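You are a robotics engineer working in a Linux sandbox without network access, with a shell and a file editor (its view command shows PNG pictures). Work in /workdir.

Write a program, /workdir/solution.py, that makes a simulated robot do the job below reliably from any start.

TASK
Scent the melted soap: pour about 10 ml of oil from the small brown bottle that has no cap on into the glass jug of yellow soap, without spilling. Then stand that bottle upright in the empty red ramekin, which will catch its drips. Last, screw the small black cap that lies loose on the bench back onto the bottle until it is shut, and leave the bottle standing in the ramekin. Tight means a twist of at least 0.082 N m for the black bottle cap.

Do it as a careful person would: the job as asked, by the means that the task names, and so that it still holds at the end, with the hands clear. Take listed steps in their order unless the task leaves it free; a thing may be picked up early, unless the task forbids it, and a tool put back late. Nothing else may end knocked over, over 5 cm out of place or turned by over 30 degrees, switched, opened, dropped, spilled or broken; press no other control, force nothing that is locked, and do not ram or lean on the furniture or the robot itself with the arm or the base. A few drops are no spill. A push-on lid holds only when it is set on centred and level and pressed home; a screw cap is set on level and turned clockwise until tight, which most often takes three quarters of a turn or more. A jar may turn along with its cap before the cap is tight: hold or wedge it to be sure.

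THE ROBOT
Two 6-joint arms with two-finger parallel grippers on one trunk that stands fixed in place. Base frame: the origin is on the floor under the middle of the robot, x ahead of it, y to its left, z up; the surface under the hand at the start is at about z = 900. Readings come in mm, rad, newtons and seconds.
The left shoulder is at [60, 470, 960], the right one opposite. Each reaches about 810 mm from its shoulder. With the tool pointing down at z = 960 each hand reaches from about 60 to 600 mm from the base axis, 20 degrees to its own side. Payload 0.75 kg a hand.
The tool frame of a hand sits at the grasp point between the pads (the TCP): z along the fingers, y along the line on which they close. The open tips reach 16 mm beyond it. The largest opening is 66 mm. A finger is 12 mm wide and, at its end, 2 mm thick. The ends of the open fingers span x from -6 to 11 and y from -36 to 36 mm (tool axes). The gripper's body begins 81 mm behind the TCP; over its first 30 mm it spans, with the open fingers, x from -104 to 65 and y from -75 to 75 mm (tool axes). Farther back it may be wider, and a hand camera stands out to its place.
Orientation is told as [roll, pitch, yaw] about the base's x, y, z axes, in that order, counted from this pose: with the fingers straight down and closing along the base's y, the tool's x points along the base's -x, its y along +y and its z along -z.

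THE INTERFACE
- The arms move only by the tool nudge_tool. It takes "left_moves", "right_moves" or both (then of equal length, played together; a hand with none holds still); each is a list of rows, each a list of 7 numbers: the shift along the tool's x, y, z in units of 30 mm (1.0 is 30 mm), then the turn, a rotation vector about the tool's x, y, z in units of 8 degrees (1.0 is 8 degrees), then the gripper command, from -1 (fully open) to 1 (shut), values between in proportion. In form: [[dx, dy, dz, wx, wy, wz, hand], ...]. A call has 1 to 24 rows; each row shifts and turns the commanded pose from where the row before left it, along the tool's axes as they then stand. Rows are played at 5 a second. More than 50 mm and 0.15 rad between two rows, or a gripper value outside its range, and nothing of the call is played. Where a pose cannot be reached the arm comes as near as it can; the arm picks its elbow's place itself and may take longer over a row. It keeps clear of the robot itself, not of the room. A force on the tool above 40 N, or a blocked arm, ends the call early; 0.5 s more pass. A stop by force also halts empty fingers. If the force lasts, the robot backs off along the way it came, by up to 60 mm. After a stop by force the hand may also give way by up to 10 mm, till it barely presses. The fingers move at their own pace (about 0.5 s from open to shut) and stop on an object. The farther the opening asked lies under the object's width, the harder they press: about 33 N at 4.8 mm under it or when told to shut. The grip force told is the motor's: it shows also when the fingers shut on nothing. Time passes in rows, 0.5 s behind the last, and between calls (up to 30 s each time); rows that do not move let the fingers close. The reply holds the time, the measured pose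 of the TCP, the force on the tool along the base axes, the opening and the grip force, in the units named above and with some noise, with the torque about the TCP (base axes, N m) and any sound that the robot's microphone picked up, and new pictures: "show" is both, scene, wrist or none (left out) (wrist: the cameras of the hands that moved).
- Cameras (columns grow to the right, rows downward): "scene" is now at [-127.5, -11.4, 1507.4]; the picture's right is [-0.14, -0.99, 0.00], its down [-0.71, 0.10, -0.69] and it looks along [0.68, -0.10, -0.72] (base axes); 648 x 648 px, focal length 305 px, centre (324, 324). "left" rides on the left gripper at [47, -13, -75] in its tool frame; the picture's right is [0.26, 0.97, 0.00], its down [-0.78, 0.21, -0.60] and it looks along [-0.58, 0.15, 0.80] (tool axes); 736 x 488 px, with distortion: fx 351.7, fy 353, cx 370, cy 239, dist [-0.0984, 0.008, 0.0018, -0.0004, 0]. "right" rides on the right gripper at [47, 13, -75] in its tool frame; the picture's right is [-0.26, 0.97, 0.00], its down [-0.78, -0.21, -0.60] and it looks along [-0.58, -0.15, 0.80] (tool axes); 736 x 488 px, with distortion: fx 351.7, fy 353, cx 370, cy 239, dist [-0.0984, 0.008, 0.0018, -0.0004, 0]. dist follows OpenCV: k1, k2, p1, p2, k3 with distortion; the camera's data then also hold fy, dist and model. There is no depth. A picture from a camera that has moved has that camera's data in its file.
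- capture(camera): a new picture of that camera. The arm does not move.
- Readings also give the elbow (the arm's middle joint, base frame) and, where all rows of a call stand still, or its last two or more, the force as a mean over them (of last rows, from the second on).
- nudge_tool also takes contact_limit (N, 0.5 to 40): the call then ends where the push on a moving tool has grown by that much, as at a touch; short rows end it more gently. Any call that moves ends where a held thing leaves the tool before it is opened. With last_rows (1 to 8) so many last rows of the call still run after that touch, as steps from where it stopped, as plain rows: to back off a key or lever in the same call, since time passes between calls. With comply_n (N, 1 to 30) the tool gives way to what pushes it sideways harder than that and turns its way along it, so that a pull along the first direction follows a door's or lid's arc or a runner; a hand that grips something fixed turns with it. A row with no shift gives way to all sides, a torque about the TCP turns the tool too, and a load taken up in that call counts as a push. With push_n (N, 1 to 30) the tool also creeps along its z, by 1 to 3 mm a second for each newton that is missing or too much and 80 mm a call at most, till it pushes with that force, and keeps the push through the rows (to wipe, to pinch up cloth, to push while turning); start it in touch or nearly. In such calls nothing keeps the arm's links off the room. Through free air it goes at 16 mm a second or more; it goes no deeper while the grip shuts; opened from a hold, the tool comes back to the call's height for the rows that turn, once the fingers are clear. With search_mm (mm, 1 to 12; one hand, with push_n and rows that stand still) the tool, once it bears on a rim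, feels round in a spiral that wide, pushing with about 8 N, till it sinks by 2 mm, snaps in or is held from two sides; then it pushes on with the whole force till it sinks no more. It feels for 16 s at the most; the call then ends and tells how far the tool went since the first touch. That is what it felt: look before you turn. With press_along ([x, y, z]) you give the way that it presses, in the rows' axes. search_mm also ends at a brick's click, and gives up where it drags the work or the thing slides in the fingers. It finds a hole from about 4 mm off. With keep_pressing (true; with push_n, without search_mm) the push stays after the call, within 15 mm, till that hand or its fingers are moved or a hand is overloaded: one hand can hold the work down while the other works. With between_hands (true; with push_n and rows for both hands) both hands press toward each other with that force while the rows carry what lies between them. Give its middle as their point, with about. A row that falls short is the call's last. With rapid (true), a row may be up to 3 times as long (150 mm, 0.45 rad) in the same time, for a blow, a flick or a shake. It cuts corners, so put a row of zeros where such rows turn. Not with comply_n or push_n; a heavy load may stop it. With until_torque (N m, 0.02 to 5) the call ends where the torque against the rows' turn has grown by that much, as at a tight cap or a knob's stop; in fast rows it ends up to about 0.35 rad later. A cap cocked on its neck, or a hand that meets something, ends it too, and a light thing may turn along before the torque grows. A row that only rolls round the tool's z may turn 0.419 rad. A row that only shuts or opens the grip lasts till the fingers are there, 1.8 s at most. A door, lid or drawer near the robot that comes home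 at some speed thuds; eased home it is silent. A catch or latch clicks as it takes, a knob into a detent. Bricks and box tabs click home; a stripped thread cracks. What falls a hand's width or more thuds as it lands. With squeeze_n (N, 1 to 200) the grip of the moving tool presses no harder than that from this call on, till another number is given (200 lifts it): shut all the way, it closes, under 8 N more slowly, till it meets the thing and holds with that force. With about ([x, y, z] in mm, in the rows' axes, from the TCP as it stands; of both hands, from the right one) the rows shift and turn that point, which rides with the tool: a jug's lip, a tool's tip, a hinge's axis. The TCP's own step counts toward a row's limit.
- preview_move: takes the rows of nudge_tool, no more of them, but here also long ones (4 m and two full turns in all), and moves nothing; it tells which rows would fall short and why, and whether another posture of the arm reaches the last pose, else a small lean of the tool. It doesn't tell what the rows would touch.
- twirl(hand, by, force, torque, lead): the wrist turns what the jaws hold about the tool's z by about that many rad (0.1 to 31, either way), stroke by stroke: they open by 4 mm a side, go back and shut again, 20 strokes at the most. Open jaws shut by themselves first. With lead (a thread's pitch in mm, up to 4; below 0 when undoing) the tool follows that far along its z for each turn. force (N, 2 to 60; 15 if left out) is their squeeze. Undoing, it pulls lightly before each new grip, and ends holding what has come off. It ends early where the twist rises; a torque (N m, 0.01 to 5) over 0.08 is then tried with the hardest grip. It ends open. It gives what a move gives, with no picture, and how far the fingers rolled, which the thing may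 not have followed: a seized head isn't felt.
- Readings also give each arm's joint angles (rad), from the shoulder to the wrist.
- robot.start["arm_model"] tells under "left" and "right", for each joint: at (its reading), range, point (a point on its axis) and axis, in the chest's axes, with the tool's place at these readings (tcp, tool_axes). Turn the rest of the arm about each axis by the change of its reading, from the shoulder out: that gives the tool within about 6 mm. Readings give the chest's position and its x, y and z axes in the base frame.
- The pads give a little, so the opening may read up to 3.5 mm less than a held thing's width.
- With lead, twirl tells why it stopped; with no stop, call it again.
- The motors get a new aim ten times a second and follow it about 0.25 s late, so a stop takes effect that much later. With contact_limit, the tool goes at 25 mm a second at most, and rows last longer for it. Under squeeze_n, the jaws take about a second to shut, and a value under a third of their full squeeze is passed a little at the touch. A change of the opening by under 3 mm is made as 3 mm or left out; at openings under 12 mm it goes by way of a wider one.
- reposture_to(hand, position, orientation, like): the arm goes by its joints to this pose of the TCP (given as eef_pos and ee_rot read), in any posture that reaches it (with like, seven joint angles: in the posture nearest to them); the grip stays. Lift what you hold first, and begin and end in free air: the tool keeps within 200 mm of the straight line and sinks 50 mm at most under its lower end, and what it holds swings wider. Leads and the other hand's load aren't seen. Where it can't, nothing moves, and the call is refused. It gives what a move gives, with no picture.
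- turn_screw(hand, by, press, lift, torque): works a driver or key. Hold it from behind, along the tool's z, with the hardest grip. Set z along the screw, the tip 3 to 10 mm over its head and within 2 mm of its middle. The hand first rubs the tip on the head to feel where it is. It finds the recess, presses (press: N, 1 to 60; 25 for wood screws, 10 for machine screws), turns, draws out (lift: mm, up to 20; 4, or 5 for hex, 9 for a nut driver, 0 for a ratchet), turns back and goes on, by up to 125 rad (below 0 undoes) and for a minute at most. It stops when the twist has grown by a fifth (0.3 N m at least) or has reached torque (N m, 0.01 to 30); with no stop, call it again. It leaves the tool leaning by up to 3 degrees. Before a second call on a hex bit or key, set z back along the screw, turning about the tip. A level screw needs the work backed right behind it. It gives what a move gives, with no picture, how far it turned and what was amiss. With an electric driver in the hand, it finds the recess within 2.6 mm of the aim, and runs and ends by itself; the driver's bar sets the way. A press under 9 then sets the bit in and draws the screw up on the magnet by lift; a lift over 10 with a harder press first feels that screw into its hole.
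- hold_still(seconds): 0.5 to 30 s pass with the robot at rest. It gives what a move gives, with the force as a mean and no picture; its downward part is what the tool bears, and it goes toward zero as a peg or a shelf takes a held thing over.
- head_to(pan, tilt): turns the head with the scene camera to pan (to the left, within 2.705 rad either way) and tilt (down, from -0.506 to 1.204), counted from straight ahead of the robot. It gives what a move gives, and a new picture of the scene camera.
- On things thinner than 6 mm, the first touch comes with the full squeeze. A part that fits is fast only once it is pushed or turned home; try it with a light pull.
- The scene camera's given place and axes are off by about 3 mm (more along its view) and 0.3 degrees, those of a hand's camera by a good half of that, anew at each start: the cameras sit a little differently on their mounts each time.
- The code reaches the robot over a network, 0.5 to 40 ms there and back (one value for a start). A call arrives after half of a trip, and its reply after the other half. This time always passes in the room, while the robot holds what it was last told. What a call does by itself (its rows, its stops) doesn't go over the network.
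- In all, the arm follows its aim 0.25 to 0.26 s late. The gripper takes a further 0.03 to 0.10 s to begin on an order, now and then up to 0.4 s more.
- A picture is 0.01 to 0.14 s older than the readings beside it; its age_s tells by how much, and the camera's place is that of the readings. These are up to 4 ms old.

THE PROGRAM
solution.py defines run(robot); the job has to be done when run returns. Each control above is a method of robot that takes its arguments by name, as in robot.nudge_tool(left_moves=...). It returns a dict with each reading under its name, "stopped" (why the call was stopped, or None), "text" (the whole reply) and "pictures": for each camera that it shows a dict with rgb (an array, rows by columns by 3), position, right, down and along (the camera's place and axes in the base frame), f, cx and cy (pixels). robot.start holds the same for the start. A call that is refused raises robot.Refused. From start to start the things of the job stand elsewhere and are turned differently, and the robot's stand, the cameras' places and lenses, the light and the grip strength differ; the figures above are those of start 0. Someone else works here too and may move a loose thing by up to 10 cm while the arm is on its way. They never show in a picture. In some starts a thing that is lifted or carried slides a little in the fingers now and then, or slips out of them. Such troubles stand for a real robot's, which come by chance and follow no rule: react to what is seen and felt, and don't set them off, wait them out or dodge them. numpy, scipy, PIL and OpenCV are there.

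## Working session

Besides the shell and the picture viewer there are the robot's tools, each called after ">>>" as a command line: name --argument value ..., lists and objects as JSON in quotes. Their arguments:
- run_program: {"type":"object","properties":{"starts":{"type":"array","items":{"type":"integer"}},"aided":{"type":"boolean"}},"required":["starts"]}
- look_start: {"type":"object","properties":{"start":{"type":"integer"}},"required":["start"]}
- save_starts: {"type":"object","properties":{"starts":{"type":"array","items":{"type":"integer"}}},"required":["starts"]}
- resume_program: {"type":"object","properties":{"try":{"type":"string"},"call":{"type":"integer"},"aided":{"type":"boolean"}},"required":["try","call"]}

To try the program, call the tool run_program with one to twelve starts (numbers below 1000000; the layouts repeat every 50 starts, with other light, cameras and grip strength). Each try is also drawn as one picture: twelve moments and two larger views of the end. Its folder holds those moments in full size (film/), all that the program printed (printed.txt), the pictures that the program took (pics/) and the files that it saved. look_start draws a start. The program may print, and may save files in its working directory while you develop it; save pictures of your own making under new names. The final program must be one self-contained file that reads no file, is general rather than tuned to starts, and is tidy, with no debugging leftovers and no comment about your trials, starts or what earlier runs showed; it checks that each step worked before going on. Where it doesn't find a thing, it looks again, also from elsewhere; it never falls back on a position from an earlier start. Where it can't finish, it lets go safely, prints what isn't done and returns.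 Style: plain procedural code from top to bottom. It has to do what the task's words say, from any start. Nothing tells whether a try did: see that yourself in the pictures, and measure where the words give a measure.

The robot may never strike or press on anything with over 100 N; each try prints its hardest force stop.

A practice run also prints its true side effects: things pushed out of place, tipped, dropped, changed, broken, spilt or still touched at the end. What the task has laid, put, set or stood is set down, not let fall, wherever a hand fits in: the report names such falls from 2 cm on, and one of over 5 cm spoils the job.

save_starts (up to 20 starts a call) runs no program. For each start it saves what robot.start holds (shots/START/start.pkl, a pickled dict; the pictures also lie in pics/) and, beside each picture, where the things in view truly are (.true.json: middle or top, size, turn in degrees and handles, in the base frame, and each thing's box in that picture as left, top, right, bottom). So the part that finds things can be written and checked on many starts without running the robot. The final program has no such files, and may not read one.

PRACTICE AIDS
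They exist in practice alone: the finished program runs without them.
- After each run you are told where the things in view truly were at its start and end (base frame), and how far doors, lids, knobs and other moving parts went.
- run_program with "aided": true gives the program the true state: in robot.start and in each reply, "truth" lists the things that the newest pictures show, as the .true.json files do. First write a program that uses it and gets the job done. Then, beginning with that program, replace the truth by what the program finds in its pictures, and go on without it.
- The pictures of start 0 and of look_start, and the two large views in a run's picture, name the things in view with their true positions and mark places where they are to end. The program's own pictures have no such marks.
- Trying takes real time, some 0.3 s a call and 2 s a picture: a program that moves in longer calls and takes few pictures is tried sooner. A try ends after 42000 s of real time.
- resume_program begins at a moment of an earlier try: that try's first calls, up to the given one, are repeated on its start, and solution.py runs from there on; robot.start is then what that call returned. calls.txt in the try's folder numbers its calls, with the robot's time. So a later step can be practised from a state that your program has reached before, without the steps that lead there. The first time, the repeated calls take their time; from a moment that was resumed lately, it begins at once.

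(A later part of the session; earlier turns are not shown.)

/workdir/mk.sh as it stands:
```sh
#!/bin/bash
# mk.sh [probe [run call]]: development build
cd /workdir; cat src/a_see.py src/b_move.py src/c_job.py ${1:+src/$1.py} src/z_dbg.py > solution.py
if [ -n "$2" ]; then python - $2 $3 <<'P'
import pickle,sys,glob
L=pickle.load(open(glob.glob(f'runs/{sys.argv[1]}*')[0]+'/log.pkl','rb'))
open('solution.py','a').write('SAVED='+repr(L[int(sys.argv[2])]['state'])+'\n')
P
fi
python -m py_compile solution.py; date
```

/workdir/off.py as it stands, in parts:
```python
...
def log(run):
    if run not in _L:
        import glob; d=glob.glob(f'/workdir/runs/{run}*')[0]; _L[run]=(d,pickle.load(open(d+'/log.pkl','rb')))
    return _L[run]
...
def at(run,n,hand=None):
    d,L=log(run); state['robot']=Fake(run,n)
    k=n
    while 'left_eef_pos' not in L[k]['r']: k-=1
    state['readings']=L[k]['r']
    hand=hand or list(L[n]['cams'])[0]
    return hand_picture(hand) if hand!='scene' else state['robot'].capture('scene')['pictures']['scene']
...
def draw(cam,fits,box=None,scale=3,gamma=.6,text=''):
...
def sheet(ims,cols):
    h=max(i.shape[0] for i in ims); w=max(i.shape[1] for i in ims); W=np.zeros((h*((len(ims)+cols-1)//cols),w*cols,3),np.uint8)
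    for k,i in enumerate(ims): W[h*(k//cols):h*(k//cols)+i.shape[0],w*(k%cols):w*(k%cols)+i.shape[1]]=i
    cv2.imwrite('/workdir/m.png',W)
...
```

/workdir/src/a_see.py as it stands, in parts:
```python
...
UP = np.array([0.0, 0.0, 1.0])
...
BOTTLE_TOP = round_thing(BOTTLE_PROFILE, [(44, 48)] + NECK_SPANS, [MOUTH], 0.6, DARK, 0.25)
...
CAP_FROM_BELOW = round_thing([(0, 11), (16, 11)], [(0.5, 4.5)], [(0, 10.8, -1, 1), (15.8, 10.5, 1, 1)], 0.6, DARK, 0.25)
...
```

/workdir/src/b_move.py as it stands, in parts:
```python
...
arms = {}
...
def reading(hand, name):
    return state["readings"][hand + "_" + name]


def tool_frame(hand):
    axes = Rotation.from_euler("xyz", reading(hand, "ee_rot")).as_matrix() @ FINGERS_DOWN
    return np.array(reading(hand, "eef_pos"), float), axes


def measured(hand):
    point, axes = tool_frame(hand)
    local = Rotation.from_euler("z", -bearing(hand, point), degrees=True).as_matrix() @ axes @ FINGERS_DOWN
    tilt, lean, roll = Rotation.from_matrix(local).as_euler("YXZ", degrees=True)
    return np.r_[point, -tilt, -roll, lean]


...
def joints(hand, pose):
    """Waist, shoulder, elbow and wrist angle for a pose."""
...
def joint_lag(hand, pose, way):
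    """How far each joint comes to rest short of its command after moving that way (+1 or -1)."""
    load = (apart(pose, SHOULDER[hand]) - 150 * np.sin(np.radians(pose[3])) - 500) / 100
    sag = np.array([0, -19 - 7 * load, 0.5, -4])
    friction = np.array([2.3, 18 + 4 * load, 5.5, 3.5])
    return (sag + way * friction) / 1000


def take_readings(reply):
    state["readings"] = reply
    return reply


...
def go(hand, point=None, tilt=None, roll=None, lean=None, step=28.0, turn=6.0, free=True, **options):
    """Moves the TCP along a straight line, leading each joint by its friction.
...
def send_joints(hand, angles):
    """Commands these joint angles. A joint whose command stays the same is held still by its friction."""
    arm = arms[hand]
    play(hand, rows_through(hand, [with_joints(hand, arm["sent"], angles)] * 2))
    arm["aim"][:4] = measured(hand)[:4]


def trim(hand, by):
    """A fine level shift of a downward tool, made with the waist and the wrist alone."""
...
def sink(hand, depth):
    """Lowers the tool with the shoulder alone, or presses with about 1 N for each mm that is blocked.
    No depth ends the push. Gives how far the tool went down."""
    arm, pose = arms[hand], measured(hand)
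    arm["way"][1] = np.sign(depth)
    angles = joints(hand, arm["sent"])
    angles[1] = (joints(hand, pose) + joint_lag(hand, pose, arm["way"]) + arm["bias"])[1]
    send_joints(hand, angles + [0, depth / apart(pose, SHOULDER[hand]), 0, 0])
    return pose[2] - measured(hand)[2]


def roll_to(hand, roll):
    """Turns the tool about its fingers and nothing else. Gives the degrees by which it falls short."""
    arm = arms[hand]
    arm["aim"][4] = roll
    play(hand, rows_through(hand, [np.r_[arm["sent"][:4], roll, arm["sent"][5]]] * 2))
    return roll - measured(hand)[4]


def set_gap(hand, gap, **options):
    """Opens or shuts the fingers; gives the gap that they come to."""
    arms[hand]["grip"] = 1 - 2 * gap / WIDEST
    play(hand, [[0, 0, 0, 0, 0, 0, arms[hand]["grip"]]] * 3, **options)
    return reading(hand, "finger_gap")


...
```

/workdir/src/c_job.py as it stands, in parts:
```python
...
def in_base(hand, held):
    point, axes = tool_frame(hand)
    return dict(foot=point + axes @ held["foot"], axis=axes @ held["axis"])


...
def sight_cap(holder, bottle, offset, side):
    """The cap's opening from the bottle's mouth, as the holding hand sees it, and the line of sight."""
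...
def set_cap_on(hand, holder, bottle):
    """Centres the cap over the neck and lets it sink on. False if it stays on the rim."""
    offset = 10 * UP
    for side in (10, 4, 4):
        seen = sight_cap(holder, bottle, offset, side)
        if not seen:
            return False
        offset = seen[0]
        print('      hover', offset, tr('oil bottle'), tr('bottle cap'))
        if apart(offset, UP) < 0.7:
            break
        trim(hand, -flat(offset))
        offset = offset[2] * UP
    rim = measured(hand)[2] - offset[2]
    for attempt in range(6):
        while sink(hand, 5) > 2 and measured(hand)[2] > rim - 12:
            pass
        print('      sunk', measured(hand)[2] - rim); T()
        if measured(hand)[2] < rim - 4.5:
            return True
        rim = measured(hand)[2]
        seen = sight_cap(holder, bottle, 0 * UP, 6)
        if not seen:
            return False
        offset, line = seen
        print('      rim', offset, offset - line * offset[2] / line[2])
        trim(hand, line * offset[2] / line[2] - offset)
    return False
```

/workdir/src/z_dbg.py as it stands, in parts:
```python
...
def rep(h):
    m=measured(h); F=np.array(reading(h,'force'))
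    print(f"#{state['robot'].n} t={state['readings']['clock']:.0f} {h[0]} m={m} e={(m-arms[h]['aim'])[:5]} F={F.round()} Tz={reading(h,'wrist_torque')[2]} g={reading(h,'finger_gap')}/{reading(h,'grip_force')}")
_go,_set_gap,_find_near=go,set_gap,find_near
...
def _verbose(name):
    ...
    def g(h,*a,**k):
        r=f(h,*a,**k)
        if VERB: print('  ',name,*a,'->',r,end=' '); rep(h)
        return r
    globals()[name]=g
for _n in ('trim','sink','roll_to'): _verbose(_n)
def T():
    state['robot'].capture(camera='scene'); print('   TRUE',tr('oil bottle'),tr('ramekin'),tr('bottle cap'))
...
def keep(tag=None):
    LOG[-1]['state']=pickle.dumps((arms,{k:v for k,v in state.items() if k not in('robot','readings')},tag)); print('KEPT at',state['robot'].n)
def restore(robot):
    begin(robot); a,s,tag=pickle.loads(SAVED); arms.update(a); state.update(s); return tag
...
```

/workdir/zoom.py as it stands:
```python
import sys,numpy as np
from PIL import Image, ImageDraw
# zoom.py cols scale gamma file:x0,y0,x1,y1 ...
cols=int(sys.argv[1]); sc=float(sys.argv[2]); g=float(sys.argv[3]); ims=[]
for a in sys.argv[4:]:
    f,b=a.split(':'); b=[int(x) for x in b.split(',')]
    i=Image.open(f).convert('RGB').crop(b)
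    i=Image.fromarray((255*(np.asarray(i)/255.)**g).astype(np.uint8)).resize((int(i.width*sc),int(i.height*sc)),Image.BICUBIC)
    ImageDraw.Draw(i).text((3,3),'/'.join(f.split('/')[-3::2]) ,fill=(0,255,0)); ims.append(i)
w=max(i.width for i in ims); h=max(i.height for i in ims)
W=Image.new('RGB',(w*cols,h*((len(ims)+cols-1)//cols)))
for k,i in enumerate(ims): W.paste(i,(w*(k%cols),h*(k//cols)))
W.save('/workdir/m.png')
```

View /workdir/m.png

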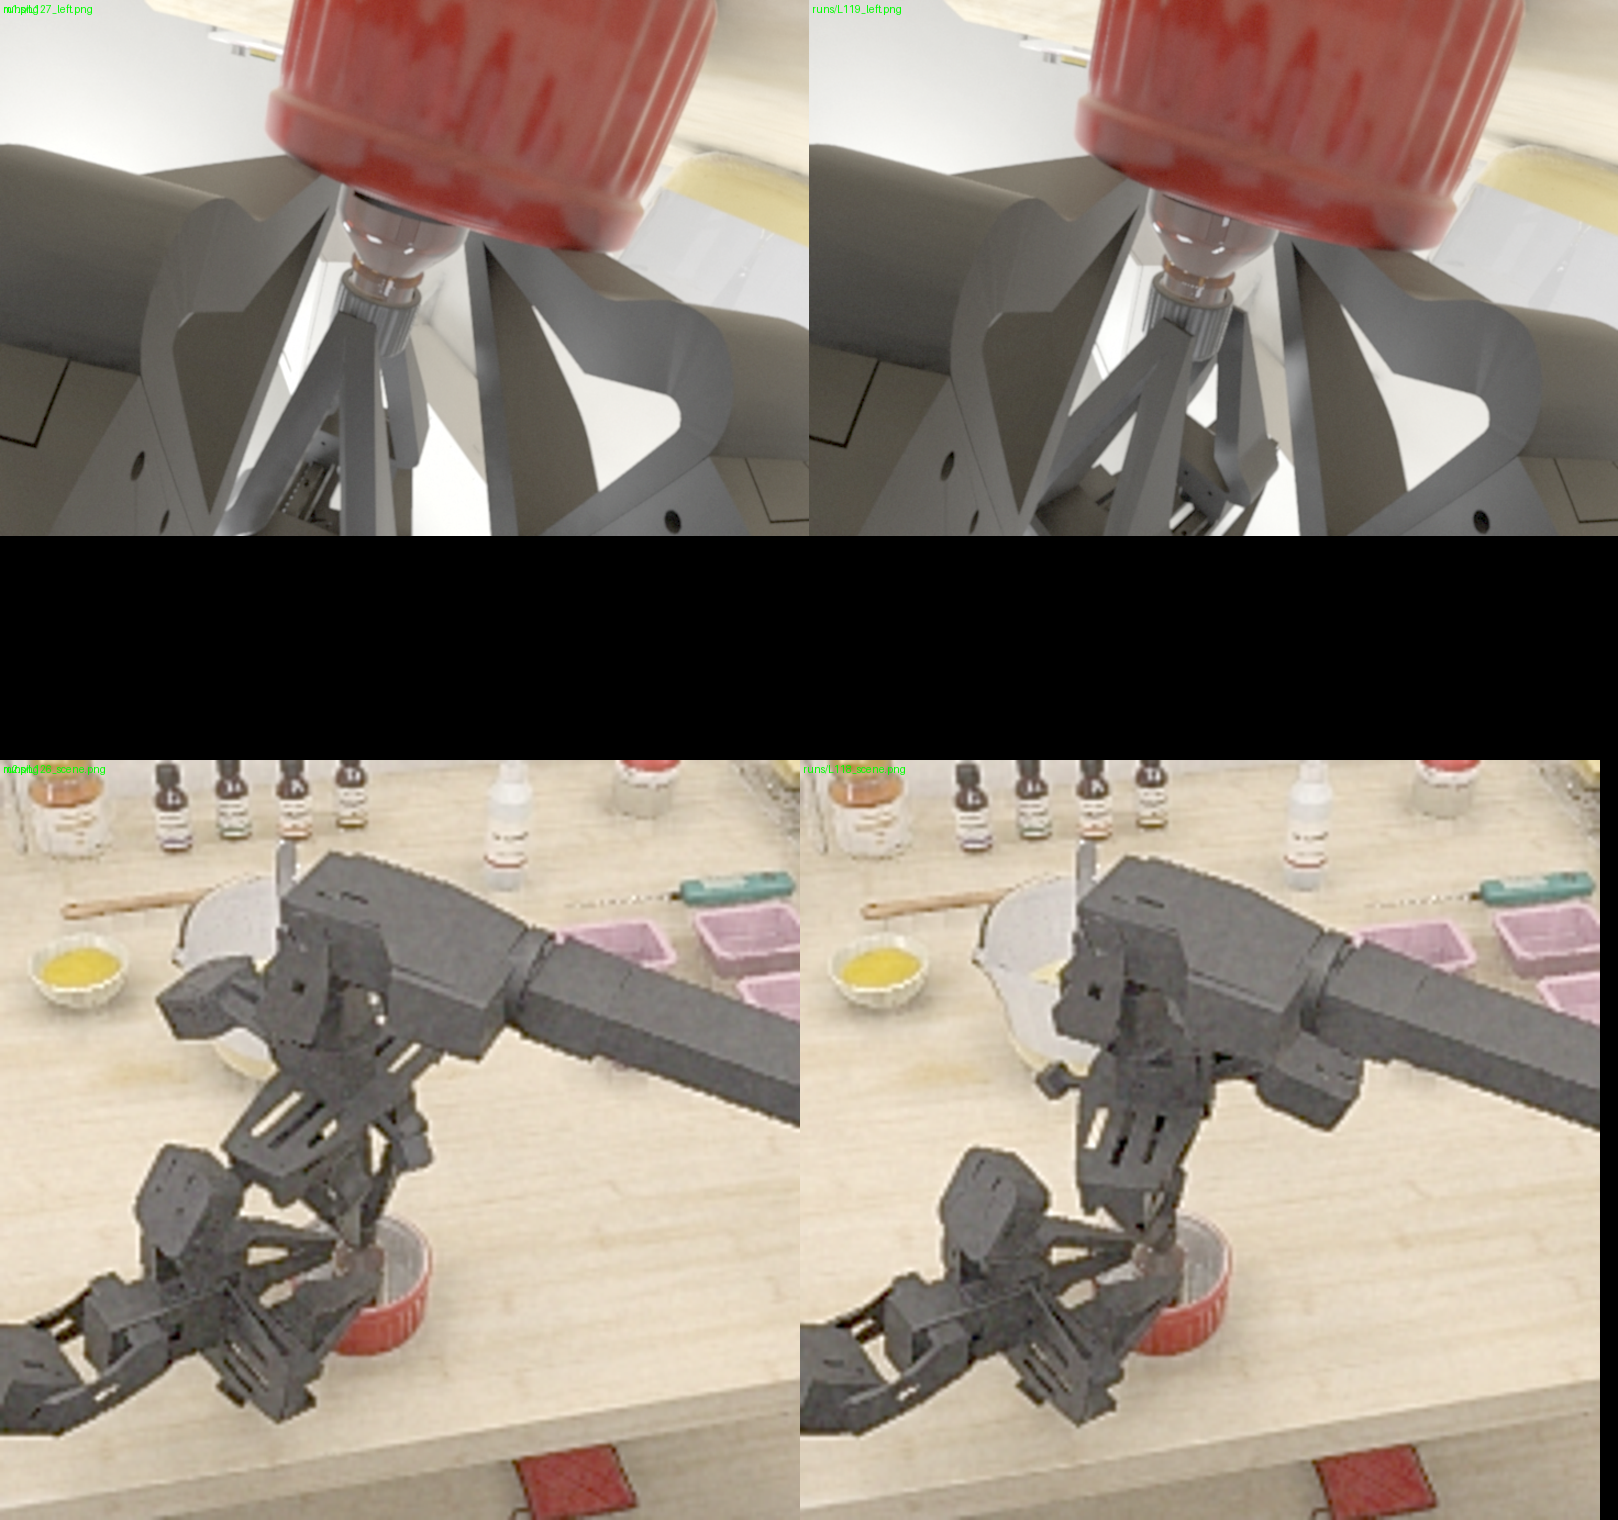

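```bash
cd /workdir; cat > t1.py <<'E'
from off import *
d,L=log('019'); W,cap,bottle=pickle.loads(L[91]['state'])[2]
ims=[]
for n in (82,92,97,101,108,119):
    cam=at('019',n); b=in_base('left',bottle); fits=[(BOTTLE_TOP,b)]
    for nm,_,_,_,f in L[n].get('fits',[]):
        if nm!='BOTTLE_TOP': fits.append((CAP_FROM_BELOW,f))
    cam.pop('blocked'); ims.append(draw(cam,fits,(285,195,425,335),3.8,text=str(n)))
    print(n,measured('left'),b)
sheet(ims,3)
E
python t1.py
```

```text
82 [349.1 -60.5 959.8  78.2  -1.4   0.1] {'foot': array([350.6, -67.3, 908.2]), 'axis': array([-0.,  0.,  1.])}
92 [349.2 -60.5 959.8  78.2  -1.4   0. ] {'foot': array([350.7, -67.3, 908.2]), 'axis': array([-0.,  0.,  1.])}
97 [349.2 -60.5 959.8  78.2  -1.4  -0.1] {'foot': array([350.7, -67.3, 908.2]), 'axis': array([-0.,  0.,  1.])}
101 [349.2 -60.5 959.8  78.2  -1.4   0.1] {'foot': array([350.7, -67.3, 908.2]), 'axis': array([-0.,  0.,  1.])}
108 [349.2 -60.5 959.8  78.2  -1.5   0.1] {'foot': array([350.6, -67.4, 908.2]), 'axis': array([-0.,  0.,  1.])}
119 [349.4 -60.4 959.9  78.2  -1.3   0.1] {'foot': array([351. , -67.1, 908.3]), 'axis': array([-0.,  0.,  1.])}
```

View /workdir/m.png

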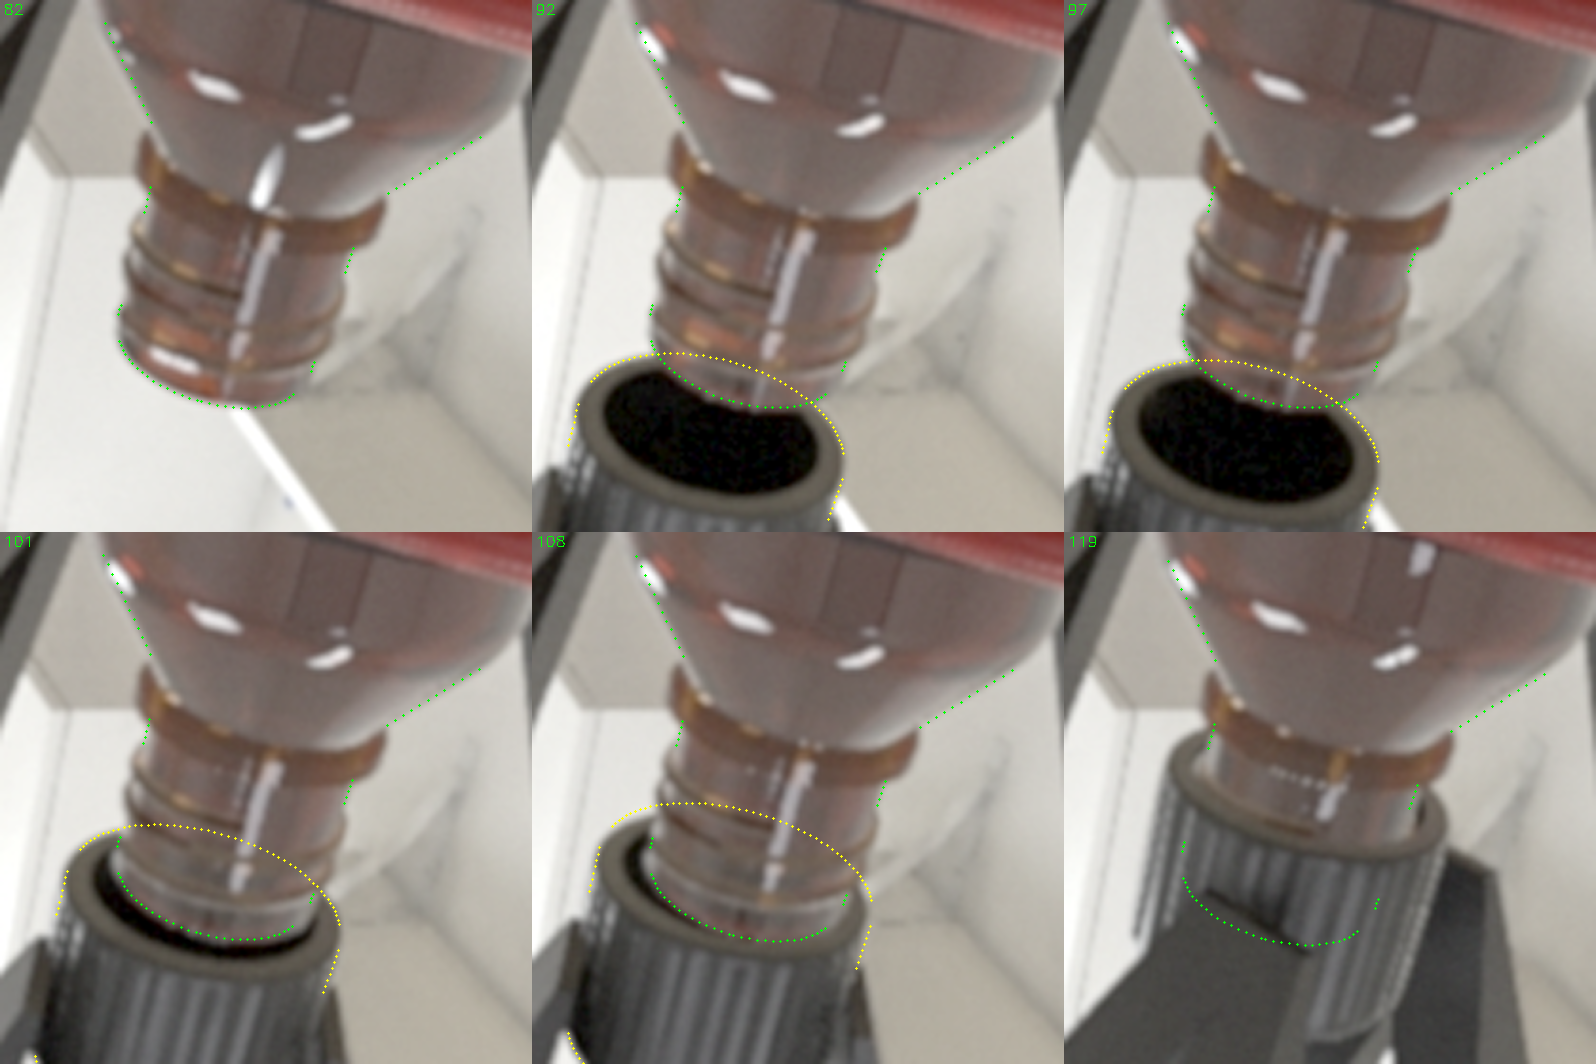

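```bash
cd /workdir; python - <<'E'
s=open('src/b_move.py').read()
s=s.replace('''    """Lowers the tool with the shoulder alone, or presses with about 1 N for each mm that is blocked.
    No depth ends the push. Gives how far the tool went down."""''','''    """Lowers the tool with the shoulder alone, or presses with about 1 N for each mm that is blocked.
    Gives how far the tool went down."""''')
s=s.replace('''def roll_to(''','''def relax(hand):
    """Ends every push, so that the tool stays where it is when it lets go."""
    arm, pose = arms[hand], measured(hand)
    arm["way"] = np.zeros(4)
    send_joints(hand, joints(hand, pose) + joint_lag(hand, pose, arm["way"]) + arm["bias"])


def twist(hand):
    """The torque against a clockwise turn of the fingers, in N m."""
    return -float(tool_frame(hand)[1][:, 2] @ reading(hand, "wrist_torque"))


def roll_to(''')
open('src/b_move.py','w').write(s)
s=open('src/c_job.py').read()
i=s.index('    rim = measured(hand)[2] - offset[2]')
s=s[:i]+'''    rim, roll = measured(hand)[2] - offset[2], arms[hand]["sent"][4]
    for attempt in range(10):
        while sink(hand, 6) > 2.5 and measured(hand)[2] > rim - 12:
            pass
        if attempt == 0 and measured(hand)[2] > rim - 4.5:
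            rim = measured(hand)[2]
        if attempt and measured(hand)[2] > rim - 4.5:
            roll_to(hand, roll - 30)
            roll_to(hand, roll)
        print('      sunk', measured(hand)[2] - rim); T()
        if measured(hand)[2] < rim - 4.5:
            return True
        seen = sight_cap(holder, bottle, 0 * UP, 6)
        if not seen:
            return False
        offset, line = seen
        print('      rim', offset, offset - line * offset[2] / line[2])
        trim(hand, line * offset[2] / line[2] - offset)
    return False
'''
open('src/c_job.py','w').write(s)
s=open('src/z_dbg.py').read()
s=s.replace("('trim','sink','roll_to')","('trim','sink','roll_to','relax')").replace("print('  ',name,*a,'->',r,end=' ')","print('  ',name,*[np.round(x,1) for x in a],'->',r and round(r,2),end=' ')").replace("Tz={reading(h,'wrist_torque')[2]}","tw={twist(h):.2f}")
open('src/z_dbg.py','w').write(s)
E
cat > src/p4.py <<'E'
def probe(robot):
    global VERB
    W,cap,bottle=restore(robot); r0=arms['right']['sent'][4]
    print(set_cap_on('right','left',bottle)); keep((W,cap,bottle))
    r=r0; total=0; VERB=0
    for stroke in range(9):
        while r<r0+44:
            r+=15; total+=15; roll_to('right',r); ts=[twist('right')]
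            for k in range(2): take_readings(robot.hold_still(seconds=.5)); ts.append(twist('right'))
            print(total,f"lag7={r-np.degrees(reading('right','joint angles')[6]):.2f} lag={r-measured('right')[4]:.2f} z={measured('right')[2]:.1f}",np.round(ts,2).tolist())
            if np.mean(ts)>.7: return
        T(); rep('right')
        relax('right'); set_gap('right',31); r=r0-45; roll_to('right',r); set_gap('right',0); sink('right',4)
E
./mk.sh p4 019 91
```

```text
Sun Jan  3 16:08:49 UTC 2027
```

>>> resume_program --try "019_start0" --call 91 --aided true

```text
start 0: the program ran to its end; ended at 365 s after 225 calls; force stops 0; side effects: ramekin was pushed out of place; lemongrass oil is still touched; picture: runs/020_start0/film.png
truly, at the start (base frame, mm): lemongrass oil bottle middle [419.0, -6.0, 939.0], turned 117.0 degrees; glass measuring jug middle [653.0, -74.0, 954.0], turned 109.0 degrees; ramekin middle [402.0, 101.0, 923.0], turned -22.0 degrees; microwave time dial middle [613.0, 615.0, 1046.0], turned to 0.0 degrees (shut 0.0, open 330.0); kitchen scale tare button middle [538.0, 320.0, 919.0], slid to -0.0 (shut 0.0, open 2.0); soap mould middle [605.0, -458.0, 914.0], turned -87.0 degrees; microwave start button middle [623.0, 594.0, 946.0], slid to -0.0 (shut 0.0, open 2.0); soap mould middle [599.0, -333.0, 914.0], turned -87.0 degrees; kitchen scale middle [621.0, 379.0, 909.0], turned -87.0 degrees; microwave stop button middle [621.0, 638.0, 946.0], slid to -0.0 (shut 0.0, open 2.0); black bottle cap middle [537.0, -190.0, 908.0], turned -87.0 degrees
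truly, at the end (base frame, mm): lemongrass oil bottle middle [357.0, -70.0, 950.0], turned 118.0 degrees; glass measuring jug middle [653.0, -74.0, 954.0], turned 109.0 degrees; ramekin middle [365.0, -69.0, 923.0], turned -51.0 degrees; black bottle cap middle [357.0, -72.0, 984.0], turned 122.0 degrees; small dish middle [736.0, 112.0, 916.0], turned -87.0 degrees; soap mould middle [699.0, -328.0, 914.0], turned -87.0 degrees; teaspoon middle [668.0, 221.0, 907.0], turned 8.0 degrees
truly, parts that move: microwave time dial turns from 0 (shut) to 330 (open) degrees: 0 at the start, 0 to 0 on the way, 0 at the end; kitchen scale tare button slides from 0 (shut) to 2 (open) mm: -0 at the start, -0 to -0 on the way, -0 at the end; microwave start button slides from 0 (shut) to 2 (open) mm: -0 at the start, -0 to -0 on the way, -0 at the end; microwave stop button slides from 0 (shut) to 2 (open) mm: -0 at the start, -0 to -0 on the way, -0 at the end; on key of the thermometer slides from 0 (shut) to 2 (open) mm: -0 at the start, -0 to -0 on the way, -0 at the end
[ 357.5  -73.5 1006.4   -4.4  156.8    6. ] e=[ 1.2  0.8 -0.8 -0.2 -0.5] F=[6. 4. 9.] tw=0.13 g=21.3/32.9
420 lag7=2.33 lag=0.97 z=1007.2 [0.24, 0.2, 0.18]
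435 lag7=2.72 lag=1.40 z=1007.1 [0.44, 0.41, 0.41]
450 lag7=3.23 lag=1.75 z=1006.9 [0.41, 0.39, 0.37]
465 lag7=2.53 lag=1.05 z=1006.6 [0.36, 0.35, 0.3]
480 lag7=2.23 lag=0.61 z=1006.8 [0.24, 0.22, 0.2]
   !145 ['stopped in row 3 (right hand): the held thing left the tool; the commanded pose is now the measured one']
495 lag7=1.70 lag=0.11 z=1007.2 [-0.02, 0.0, -0.03]
   TRUE oil bottle@148 [355. -71. 949.] y118 t4 z908 ramekin@148 [365. -69. 923.] y-51 t0 z900 bottle cap@148 [355. -74. 984.] y121 t4 z975
#148 t=277 r m=[ 355.8  -67.9 1007.2   -3.6  157.2    6.6] e=[-1.5  5.9 -0.2  0.8 -0.1] F=[ -9. -12.  -6.] tw=-0.03 g=0.0/23.8
510 lag7=2.10 lag=0.51 z=1009.9 [0.03, -0.01, 0.04]
525 lag7=1.92 lag=0.39 z=1011.3 [0.05, 0.02, 0.06]
540 lag7=1.79 lag=0.27 z=1011.3 [0.05, 0.09, 0.04]
555 lag7=2.13 lag=0.57 z=1011.2 [-0.0, 0.04, 0.03]
570 lag7=1.83 lag=0.22 z=1011.2 [0.03, 0.04, 0.04]
585 lag7=2.10 lag=0.50 z=1011.5 [-0.01, 0.03, 0.04]
   TRUE oil bottle@172 [357. -70. 950.] y118 t4 z909 ramekin@172 [365. -69. 923.] y-51 t0 z900 bottle cap@172 [357. -72. 984.] y122 t4 z975
#172 t=304 r m=[ 354.6  -65.2 1011.5   -3.2  156.8    6.5] e=[ 0.2  0.2  1.7  0.  -0.5] F=[4. 5. 6.] tw=0.04 g=0.0/26.1
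600 lag7=1.93 lag=0.33 z=1015.8 [0.0, 0.01, 0.02]
615 lag7=1.80 lag=0.45 z=1016.8 [0.06, 0.03, 0.04]
630 lag7=2.02 lag=0.59 z=1016.1 [0.08, 0.06, 0.08]
645 lag7=1.84 lag=0.24 z=1013.7 [0.05, 0.07, 0.04]
660 lag7=1.71 lag=0.16 z=1013.3 [0.03, 0.05, 0.05]
675 lag7=1.70 lag=0.15 z=1013.4 [0.02, 0.01, 0.01]
   TRUE oil bottle@196 [357. -70. 950.] y118 t4 z909 ramekin@196 [365. -69. 923.] y-51 t0 z900 bottle cap@196 [357. -72. 984.] y122 t4 z975
#196 t=330 r m=[ 353.7  -63.7 1013.4   -2.8  157.2    6.6] e=[ 0.5  0.1 -2.4 -0.1 -0.2] F=[-2. -3.  1.] tw=0.01 g=0.0/25.9
690 lag7=1.93 lag=0.37 z=1015.8 [0.02, 0.1, 0.04]
705 lag7=1.92 lag=0.41 z=1015.8 [0.05, 0.02, 0.06]
720 lag7=1.79 lag=0.27 z=1015.5 [0.03, 0.04, 0.05]
735 lag7=1.72 lag=0.22 z=1016.5 [0.03, 0.07, 0.03]
750 lag7=1.94 lag=0.39 z=1016.4 [0.03, 0.05, 0.07]
765 lag7=1.70 lag=0.25 z=1016.6 [0.06, 0.03, 0.04]
   TRUE oil bottle@220 [357. -70. 950.] y118 t4 z909 ramekin@220 [365. -69. 923.] y-51 t0 z900 bottle cap@220 [357. -72. 984.] y122 t4 z975
#220 t=357 r m=[ 353.2  -61.6 1016.6   -2.5  157.1    6.5] e=[ 0.2  1.1  0.8  0.2 -0.2] F=[-11. -13.  -6.] tw=0.04 g=0.0/26.5
```

```bash
cd /workdir; R=runs/020_start0; cut -c1-210 $R/printed.txt | sed -n '5,58p' | sed 's/ e=\[[^]]*\]//; s/ramekin@[0-9]* \[[^]]*\] y-[0-9]* t0 z900//'
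```

```text
      hover [-0.5  0.   8.2] oil bottle@6 [358. -69. 948.] y118 t1 z908 bottle cap@6 [ 354.  -67. 1002.] y-177 t2 z993
   sink 6 -> 7.0 #7 t=125 r m=[ 350.9  -72.  1013.    -2.3  112.2    6.3] F=[-12. -14.  -4.] tw=0.02 g=21.1/32.4
   sink 6 -> 0.2 #8 t=126 r m=[ 351.3  -71.5 1012.8   -2.4  112.1    6.2] F=[-12. -15.  -0.] tw=-0.01 g=21.1/33.2
      sunk 0.0
   TRUE oil bottle@9 [358. -69. 948.] y118 t1 z908  bottle cap@9 [355. -66. 995.] y-177 t2 z986
   fit#10 CAP_FROM_BELOW sc=0.94 sh=0.97 foot=[349.7 -64.6 987.6] d=[1.1 0.5 1.2] ax=[-1.5  1.8]
      rim [1.1 0.5 1.2] [-0.1  2.   0. ]
   trim [ 0.1 -2.   0. ] -> None #14 t=130 r m=[ 351.3  -73.4 1013.    -2.8  112.3    6.2] F=[0. 3. 8.] tw=0.07 g=21.1/32.9
   sink 6 -> 0.0 #15 t=131 r m=[ 351.4  -73.5 1013.    -2.8  112.2    6.2] F=[ 3.  7. 10.] tw=-0.01 g=21.1/32.5
   roll_to 82.3 -> -0.32 #16 t=132 r m=[ 351.5  -76.1 1004.9   -4.6   82.6    6.3] F=[-12. -14.  -8.] tw=-0.06 g=21.4/32.8
   roll_to 112.3 -> 0.12 #17 t=134 r m=[ 352.2  -75.2 1004.6   -4.4  112.2    6.3] F=[1. 0. 2.] tw=0.09 g=21.3/32.6
      sunk -8.199999999999932
   TRUE oil bottle@18 [357. -70. 948.] y118 t1 z908  bottle cap@18 [356. -70. 986.] y-179 t1 z978
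True
KEPT at 18
15 lag7=2.13 lag=0.45 z=1004.5 [0.08, 0.07, 0.07]
30 lag7=2.23 lag=0.57 z=1004.6 [0.08, 0.08, 0.12]
45 lag7=2.33 lag=0.64 z=1004.5 [0.12, 0.15, 0.07]
   TRUE oil bottle@28 [356. -71. 948.] y118 t2 z908 ramekin@28 [368. -70. 923.] y-54 t1 z900 bottle cap@28 [355. -71. 986.] y136 t2 z978
#28 t=144 r m=[ 353.3  -75.1 1004.5   -4.2  156.7    6.3] F=[2. 3. 4.] tw=0.07 g=21.3/33.1
60 lag7=2.05 lag=0.39 z=1005.9 [0.04, 0.06, 0.08]
75 lag7=1.92 lag=0.38 z=1005.8 [0.09, 0.07, 0.08]
90 lag7=1.91 lag=0.28 z=1005.6 [0.07, 0.06, 0.08]
105 lag7=1.90 lag=0.40 z=1005.4 [0.1, 0.08, 0.09]
120 lag7=2.23 lag=0.72 z=1005.2 [0.02, 0.02, 0.05]
135 lag7=2.04 lag=0.36 z=1005.1 [0.08, 0.08, 0.04]
   TRUE oil bottle@52 [358. -69. 948.] y118 t2 z908  bottle cap@52 [357. -68. 985.] y47 t3 z976
#52 t=170 r m=[ 354.8  -75.  1005.1   -4.2  157.     6.1] F=[ 3.  2. 10.] tw=0.04 g=21.1/33.2
150 lag7=1.82 lag=0.23 z=1005.8 [0.05, 0.02, 0.03]
165 lag7=1.80 lag=0.27 z=1005.6 [0.05, 0.04, 0.03]
180 lag7=2.14 lag=0.51 z=1005.5 [0.07, 0.05, 0.05]
195 lag7=2.01 lag=0.49 z=1005.4 [0.04, 0.04, 0.07]
210 lag7=1.94 lag=0.37 z=1005.3 [0.08, 0.04, 0.03]
225 lag7=1.93 lag=0.39 z=1005.1 [0.01, 0.03, 0.03]
   TRUE oil bottle@76 [359. -69. 948.] y119 t2 z908  bottle cap@76 [358. -68. 984.] y-43 t3 z976
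#76 t=197 r m=[ 355.8  -75.  1005.1   -4.3  156.9    6.1] F=[-5. -8.  1.] tw=0.03 g=21.4/32.8
240 lag7=1.93 lag=0.35 z=1006.3 [0.08, 0.08, 0.06]
255 lag7=1.92 lag=0.39 z=1006.2 [0.06, 0.04, 0.02]
270 lag7=2.02 lag=0.45 z=1006.1 [0.07, 0.05, 0.06]
285 lag7=2.01 lag=0.47 z=1006.0 [0.08, 0.03, 0.04]
300 lag7=1.94 lag=0.35 z=1005.9 [0.09, 0.08, 0.08]
315 lag7=1.70 lag=0.20 z=1005.7 [0.09, 0.08, 0.07]
   TRUE oil bottle@100 [360. -68. 948.] y119 t3 z908  bottle cap@100 [359. -67. 984.] y-133 t3 z975
#100 t=224 r m=[ 356.8  -74.2 1005.7   -4.3  157.1    6.1] F=[-10. -14.  -1.] tw=0.07 g=21.1/32.4
330 lag7=1.82 lag=0.35 z=1007.1 [0.07, 0.08, 0.06]
345 lag7=1.69 lag=0.22 z=1007.0 [0.07, 0.09, 0.1]
360 lag7=2.02 lag=0.54 z=1006.8 [0.08, 0.08, 0.06]
375 lag7=1.72 lag=0.21 z=1006.6 [0.04, 0.06, 0.06]
390 lag7=1.71 lag=0.23 z=1006.4 [-0.0, 0.03, 0.03]
405 lag7=1.93 lag=0.50 z=1006.4 [0.13, 0.13, 0.13]
   TRUE oil bottle@124 [360. -68. 948.] y119 t3 z908  bottle cap@124 [359. -67. 983.] y137 t3 z974
#124 t=250 r m=[ 357.5  -73.5 1006.4   -4.4  156.8    6. ] F=[6. 4. 9.] tw=0.13 g=21.3/32.9
420 lag7=2.33 lag=0.97 z=1007.2 [0.24, 0.2, 0.18]
435 lag7=2.72 lag=1.40 z=1007.1 [0.44, 0.41, 0.41]
```

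```bash
cd /workdir; ls -d runs/006*; ls runs/006*/ | tr '\n' ' '; echo; cat dev/e3.py | head -70; cut -c1-170 runs/006*/printed.txt | tail -32
```

```text
runs/006_start0
L001_right.png L004_right.png L008_right.png L009_right.png L010_right.png L011_left.png L012_right.png L013_right.png L014_right.png L015_right.png L016_right.png L017_left.png L018_right.png L019_left.png L020_right.png L021_left.png L022_right.png L023_left.png L024_right.png L025_left.png L026_right.png L027_left.png L028_right.png L029_left.png L030_right.png L031_left.png L032_right.png L033_left.png L034_right.png L035_left.png L036_right.png L037_left.png L038_right.png L039_left.png L040_right.png L041_left.png L042_right.png L043_left.png L044_right.png L045_left.png L046_right.png L047_left.png L048_right.png L049_left.png L050_right.png L051_right.png L052_scene.png calls.txt film film.png log.pkl pics printed.txt solution.py 
def run(robot):
    init(robot)
    b=np.array(truth('oil bottle')['centre']); b[2]=900; j=np.array([647,-56,1009.])
    h='right'
    p=b+[0,0,44]
    go(h,p+[0,0,120],50,0,0,show='wrist')
    go(h,p+[0,0,50]); settle(h,p+[0,0,50],1,show=1)
    go(h,p,step=15); settle(h,p,2,show=1)
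    grip(h,1,4,show='wrist')
    go(h,p+[0,0,150],show='wrist')
    print(tr('oil bottle'))
    u=np.array([-np.cos(np.radians(40)),0,-np.sin(np.radians(40))])
    mouth=j+[-22,0,40]
    go('left',[500,70,1060],54,0,0,show='wrist')
    for roll in [0,30,50,65,75]+list(range(80,125,3))+[90,60,0]:
        c=np.r_[mouth,70,roll,0]
        lift=max(0,(70-roll)*.9)
        go(h,mouth+[0,0,lift]-axes(h,c)@u*35,70,roll,0,show='wrist')
        print(roll,np.degrees(np.arccos((pose(h)[1]@u)[2])).round(1),tr('oil bottle'),tr('jug'))
        if roll>=75: cap('left')
    cap('scene')
    save()
#22 t=27.9 r m=[ 625.7  -23.6 1031.3   69.    85.6   -0.2] err=[-0.  -1.3 -8.2 -1.  -0.4 -0.2] F=[-17.5, -15.6, -2.1] T=[-0.08, 0.22, 0.03] gap=27.2 gf=33.2 q5=[-0.012, 0
86 73.4 ([594.0, 4.0, 1036.0], 'yaw', 32.0, 'tilt', 69, [1001.0, 1072.0], {}) ([653.0, -74.0, 954.0], 'yaw', 109.0, 'tilt', 0, [900.0, 1009.0], {'handles': [[687.0, -171.
#24 t=28.7 r m=[ 627.2  -24.  1033.1   69.1   88.3   -0.4] err=[ 1.1 -2.  -7.8 -0.9 -0.7 -0.4] F=[-18.3, -16.1, -2.1] T=[0.15, -0.28, 0.04] gap=27.2 gf=32.5 q5=[-0.04, 0.
89 75.4 ([595.0, 5.0, 1039.0], 'yaw', 27.0, 'tilt', 72, [1005.0, 1073.0], {}) ([653.0, -74.0, 954.0], 'yaw', 109.0, 'tilt', 0, [900.0, 1009.0], {'handles': [[687.0, -171.
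#26 t=29.6 r m=[ 626.4  -22.7 1033.3   69.    91.1   -0.1] err=[-0.1 -1.  -8.9 -1.  -0.9 -0.1] F=[-14.3, -10.3, -1.1] T=[-0.31, 0.21, 0.03] gap=27.2 gf=33.2 q5=[-0.009, 0
92 77.5 ([595.0, 5.0, 1039.0], 'yaw', 23.0, 'tilt', 74, [1006.0, 1073.0], {}) ([653.0, -74.0, 954.0], 'yaw', 109.0, 'tilt', 0, [900.0, 1009.0], {'handles': [[687.0, -171.
#28 t=30.4 r m=[ 626.6  -22.7 1035.2   69.    94.1   -0.1] err=[-0.3 -1.2 -8.3 -1.  -0.9 -0.1] F=[-19.3, -15.6, -3.7] T=[0.11, -0.3, 0.01] gap=27.2 gf=33.0 q5=[-0.009, 0.
95 79.7 ([595.0, 6.0, 1042.0], 'yaw', 19.0, 'tilt', 76, [1010.0, 1074.0], {}) ([653.0, -74.0, 954.0], 'yaw', 109.0, 'tilt', 0, [900.0, 1009.0], {'handles': [[687.0, -171.
#30 t=31.2 r m=[ 627.2  -22.1 1037.1   69.1   97.3   -0.1] err=[-0.2 -0.8 -7.7 -0.9 -0.7 -0.1] F=[-20.6, -14.5, -3.6] T=[0.15, -0.31, 0.01] gap=27.2 gf=32.9 q5=[-0.003, 0
98 82.0 ([596.0, 6.0, 1044.0], 'yaw', 15.0, 'tilt', 78, [1013.0, 1075.0], {}) ([653.0, -74.0, 954.0], 'yaw', 109.0, 'tilt', 0, [900.0, 1009.0], {'handles': [[687.0, -171.
#32 t=32.2 r m=[ 627.6  -21.1 1038.7   69.2  100.5    0. ] err=[-0.3  0.1 -7.4 -0.8 -0.5  0. ] F=[-20.0, -17.3, -4.5] T=[0.26, -0.26, 0.0] gap=27.2 gf=33.3 q5=[0.003, 0.2
101 84.4 ([597.0, 7.0, 1046.0], 'yaw', 10.0, 'tilt', 81, [1017.0, 1076.0], {}) ([653.0, -74.0, 954.0], 'yaw', 109.0, 'tilt', 0, [900.0, 1009.0], {'handles': [[687.0, -171
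#34 t=33.0 r m=[ 627.8  -21.2 1039.7   69.2  103.3   -0. ] err=[-0.7  0.  -7.7 -0.8 -0.7 -0. ] F=[-20.7, -14.6, -4.4] T=[0.14, -0.37, 0.02] gap=27.2 gf=32.9 q5=[0.002, 0.
104 86.3 ([597.0, 7.0, 1048.0], 'yaw', 7.0, 'tilt', 83, [1020.0, 1076.0], {}) ([653.0, -74.0, 954.0], 'yaw', 109.0, 'tilt', 0, [900.0, 1009.0], {'handles': [[687.0, -171.
#36 t=33.8 r m=[ 628.5  -21.7 1040.7   69.1  106.6   -0.1] err=[-0.6 -0.5 -8.  -0.9 -0.4 -0.1] F=[-19.5, -15.8, -3.6] T=[0.22, -0.12, 0.0] gap=27.2 gf=32.7 q5=[-0.009, 0.
107 88.5 ([598.0, 7.0, 1049.0], 'yaw', 3.0, 'tilt', 85, [1023.0, 1076.0], {}) ([653.0, -74.0, 954.0], 'yaw', 109.0, 'tilt', 0, [900.0, 1009.0], {'handles': [[687.0, -171.
#38 t=34.7 r m=[ 628.6  -21.7 1040.7   69.   109.3   -0.2] err=[-1.1 -0.4 -9.2 -1.  -0.7 -0.2] F=[-16.9, -13.5, -2.6] T=[-0.22, 0.26, -0.01] gap=27.2 gf=32.9 q5=[-0.012, 
110 90.3 ([599.0, 7.0, 1050.0], 'yaw', 0.0, 'tilt', 87, [1024.0, 1075.0], {}) ([653.0, -74.0, 954.0], 'yaw', 109.0, 'tilt', 0, [900.0, 1009.0], {'handles': [[687.0, -171.
#40 t=35.5 r m=[ 629.2  -20.8 1043.6   69.1  112.2    0. ] err=[-1.2  0.7 -7.5 -0.9 -0.8  0. ] F=[-20.9, -15.8, -3.9] T=[0.12, -0.39, 0.04] gap=27.2 gf=32.7 q5=[-0.003, 0
113 92.3 ([599.0, 7.0, 1053.0], 'yaw', -3.0, 'tilt', 89, [1029.0, 1077.0], {}) ([653.0, -74.0, 954.0], 'yaw', 109.0, 'tilt', 0, [900.0, 1009.0], {'handles': [[687.0, -171
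#42 t=36.4 r m=[ 630.2  -21.3 1045.4   69.2  115.3   -0.3] err=[-0.9  0.4 -6.9 -0.8 -0.7 -0.3] F=[-20.3, -16.4, -4.3] T=[0.32, -0.24, -0.01] gap=27.2 gf=33.3 q5=[-0.021, 
116 94.4 ([601.0, 7.0, 1055.0], 'yaw', -6.0, 'tilt', 91, [1031.0, 1079.0], {}) ([653.0, -74.0, 954.0], 'yaw', 109.0, 'tilt', 0, [900.0, 1009.0], {'handles': [[687.0, -171
#44 t=37.3 r m=[ 630.4  -21.6 1045.3   69.1  118.3   -0.1] err=[-1.4  0.4 -8.2 -0.9 -0.7 -0.1] F=[-19.1, -14.6, -4.2] T=[0.19, -0.23, 0.03] gap=27.2 gf=32.6 q5=[-0.01, 0.
119 96.3 ([601.0, 6.0, 1056.0], 'yaw', -8.0, 'tilt', 93, [1030.0, 1081.0], {}) ([653.0, -74.0, 954.0], 'yaw', 109.0, 'tilt', 0, [900.0, 1009.0], {'handles': [[687.0, -171
#46 t=38.1 r m=[ 630.6  -22.  1046.    69.   121.2   -0.1] err=[-1.9  0.3 -8.7 -1.  -0.8 -0.1] F=[-20.4, -14.2, -4.3] T=[0.12, -0.31, 0.01] gap=27.2 gf=32.8 q5=[-0.003, 0
122 98.0 ([602.0, 6.0, 1057.0], 'yaw', -11.0, 'tilt', 95, [1030.0, 1083.0], {}) ([653.0, -74.0, 954.0], 'yaw', 109.0, 'tilt', 0, [900.0, 1009.0], {'handles': [[687.0, -17
#48 t=39.8 r m=[ 628.9  -23.4 1030.9   68.9   90.1   -0.1] err=[  2.7  -1.5 -10.4  -1.1   0.1  -0.1] F=[7.6, 6.1, 3.7] T=[-0.28, 0.26, -0.02] gap=27.2 gf=32.0 q5=[-0.009,
90 76.6 ([597.0, 5.0, 1037.0], 'yaw', 25.0, 'tilt', 73, [1003.0, 1071.0], {}) ([653.0, -74.0, 954.0], 'yaw', 109.0, 'tilt', 0, [900.0, 1009.0], {'handles': [[687.0, -171.
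#50 t=41.4 r m=[ 618.9  -13.6 1029.4   69.7   60.8   -0. ] err=[-5.7 13.9 -8.3 -0.3  0.8 -0. ] F=[15.1, 18.9, 5.7] T=[-0.2, 0.16, -0.14] gap=27.2 gf=32.2 q5=[0.003, 0.18,
60 54.9 ([586.0, 13.0, 1031.0], 'yaw', 70.0, 'tilt', 51, [990.0, 1071.0], {}) ([653.0, -74.0, 954.0], 'yaw', 110.0, 'tilt', 0, [900.0, 1009.0], {'handles': [[688.0, -172.
#51 t=44.0 r m=[ 629.9  -35.2 1040.6   66.9    0.5   -0. ] err=[ -4.8  13.7 -38.5  -3.1   0.5  -0. ] F=[2.4, 8.5, -6.9] T=[0.32, -0.18, 0.0] gap=27.2 gf=32.0 q5=[-0.003, 
0 16.9 ([603.0, -17.0, 1038.0], 'yaw', 107.0, 'tilt', 19, [995.0, 1081.0], {}) ([678.0, -98.0, 959.0], 'yaw', 113.0, 'tilt', 10, [883.0, 1034.0], {'handles': [[719.0, -19
```

```bash
cd /workdir; R=runs/006_start0; python zoom.py 3 0.8 0.6 $R/L013_right.png:0,0,736,488 $R/L018_right.png:0,0,736,488 $R/L026_right.png:0,0,736,488 $R/L032_right.png:0,0,736,488 $R/L038_right.png:0,0,736,488 $R/L046_right.png:0,0,736,488 $R/L027_left.png:0,0,736,488 $R/L033_left.png:0,0,736,488 $R/L045_left.png:0,0,736,488
```

```text
(no output)
```

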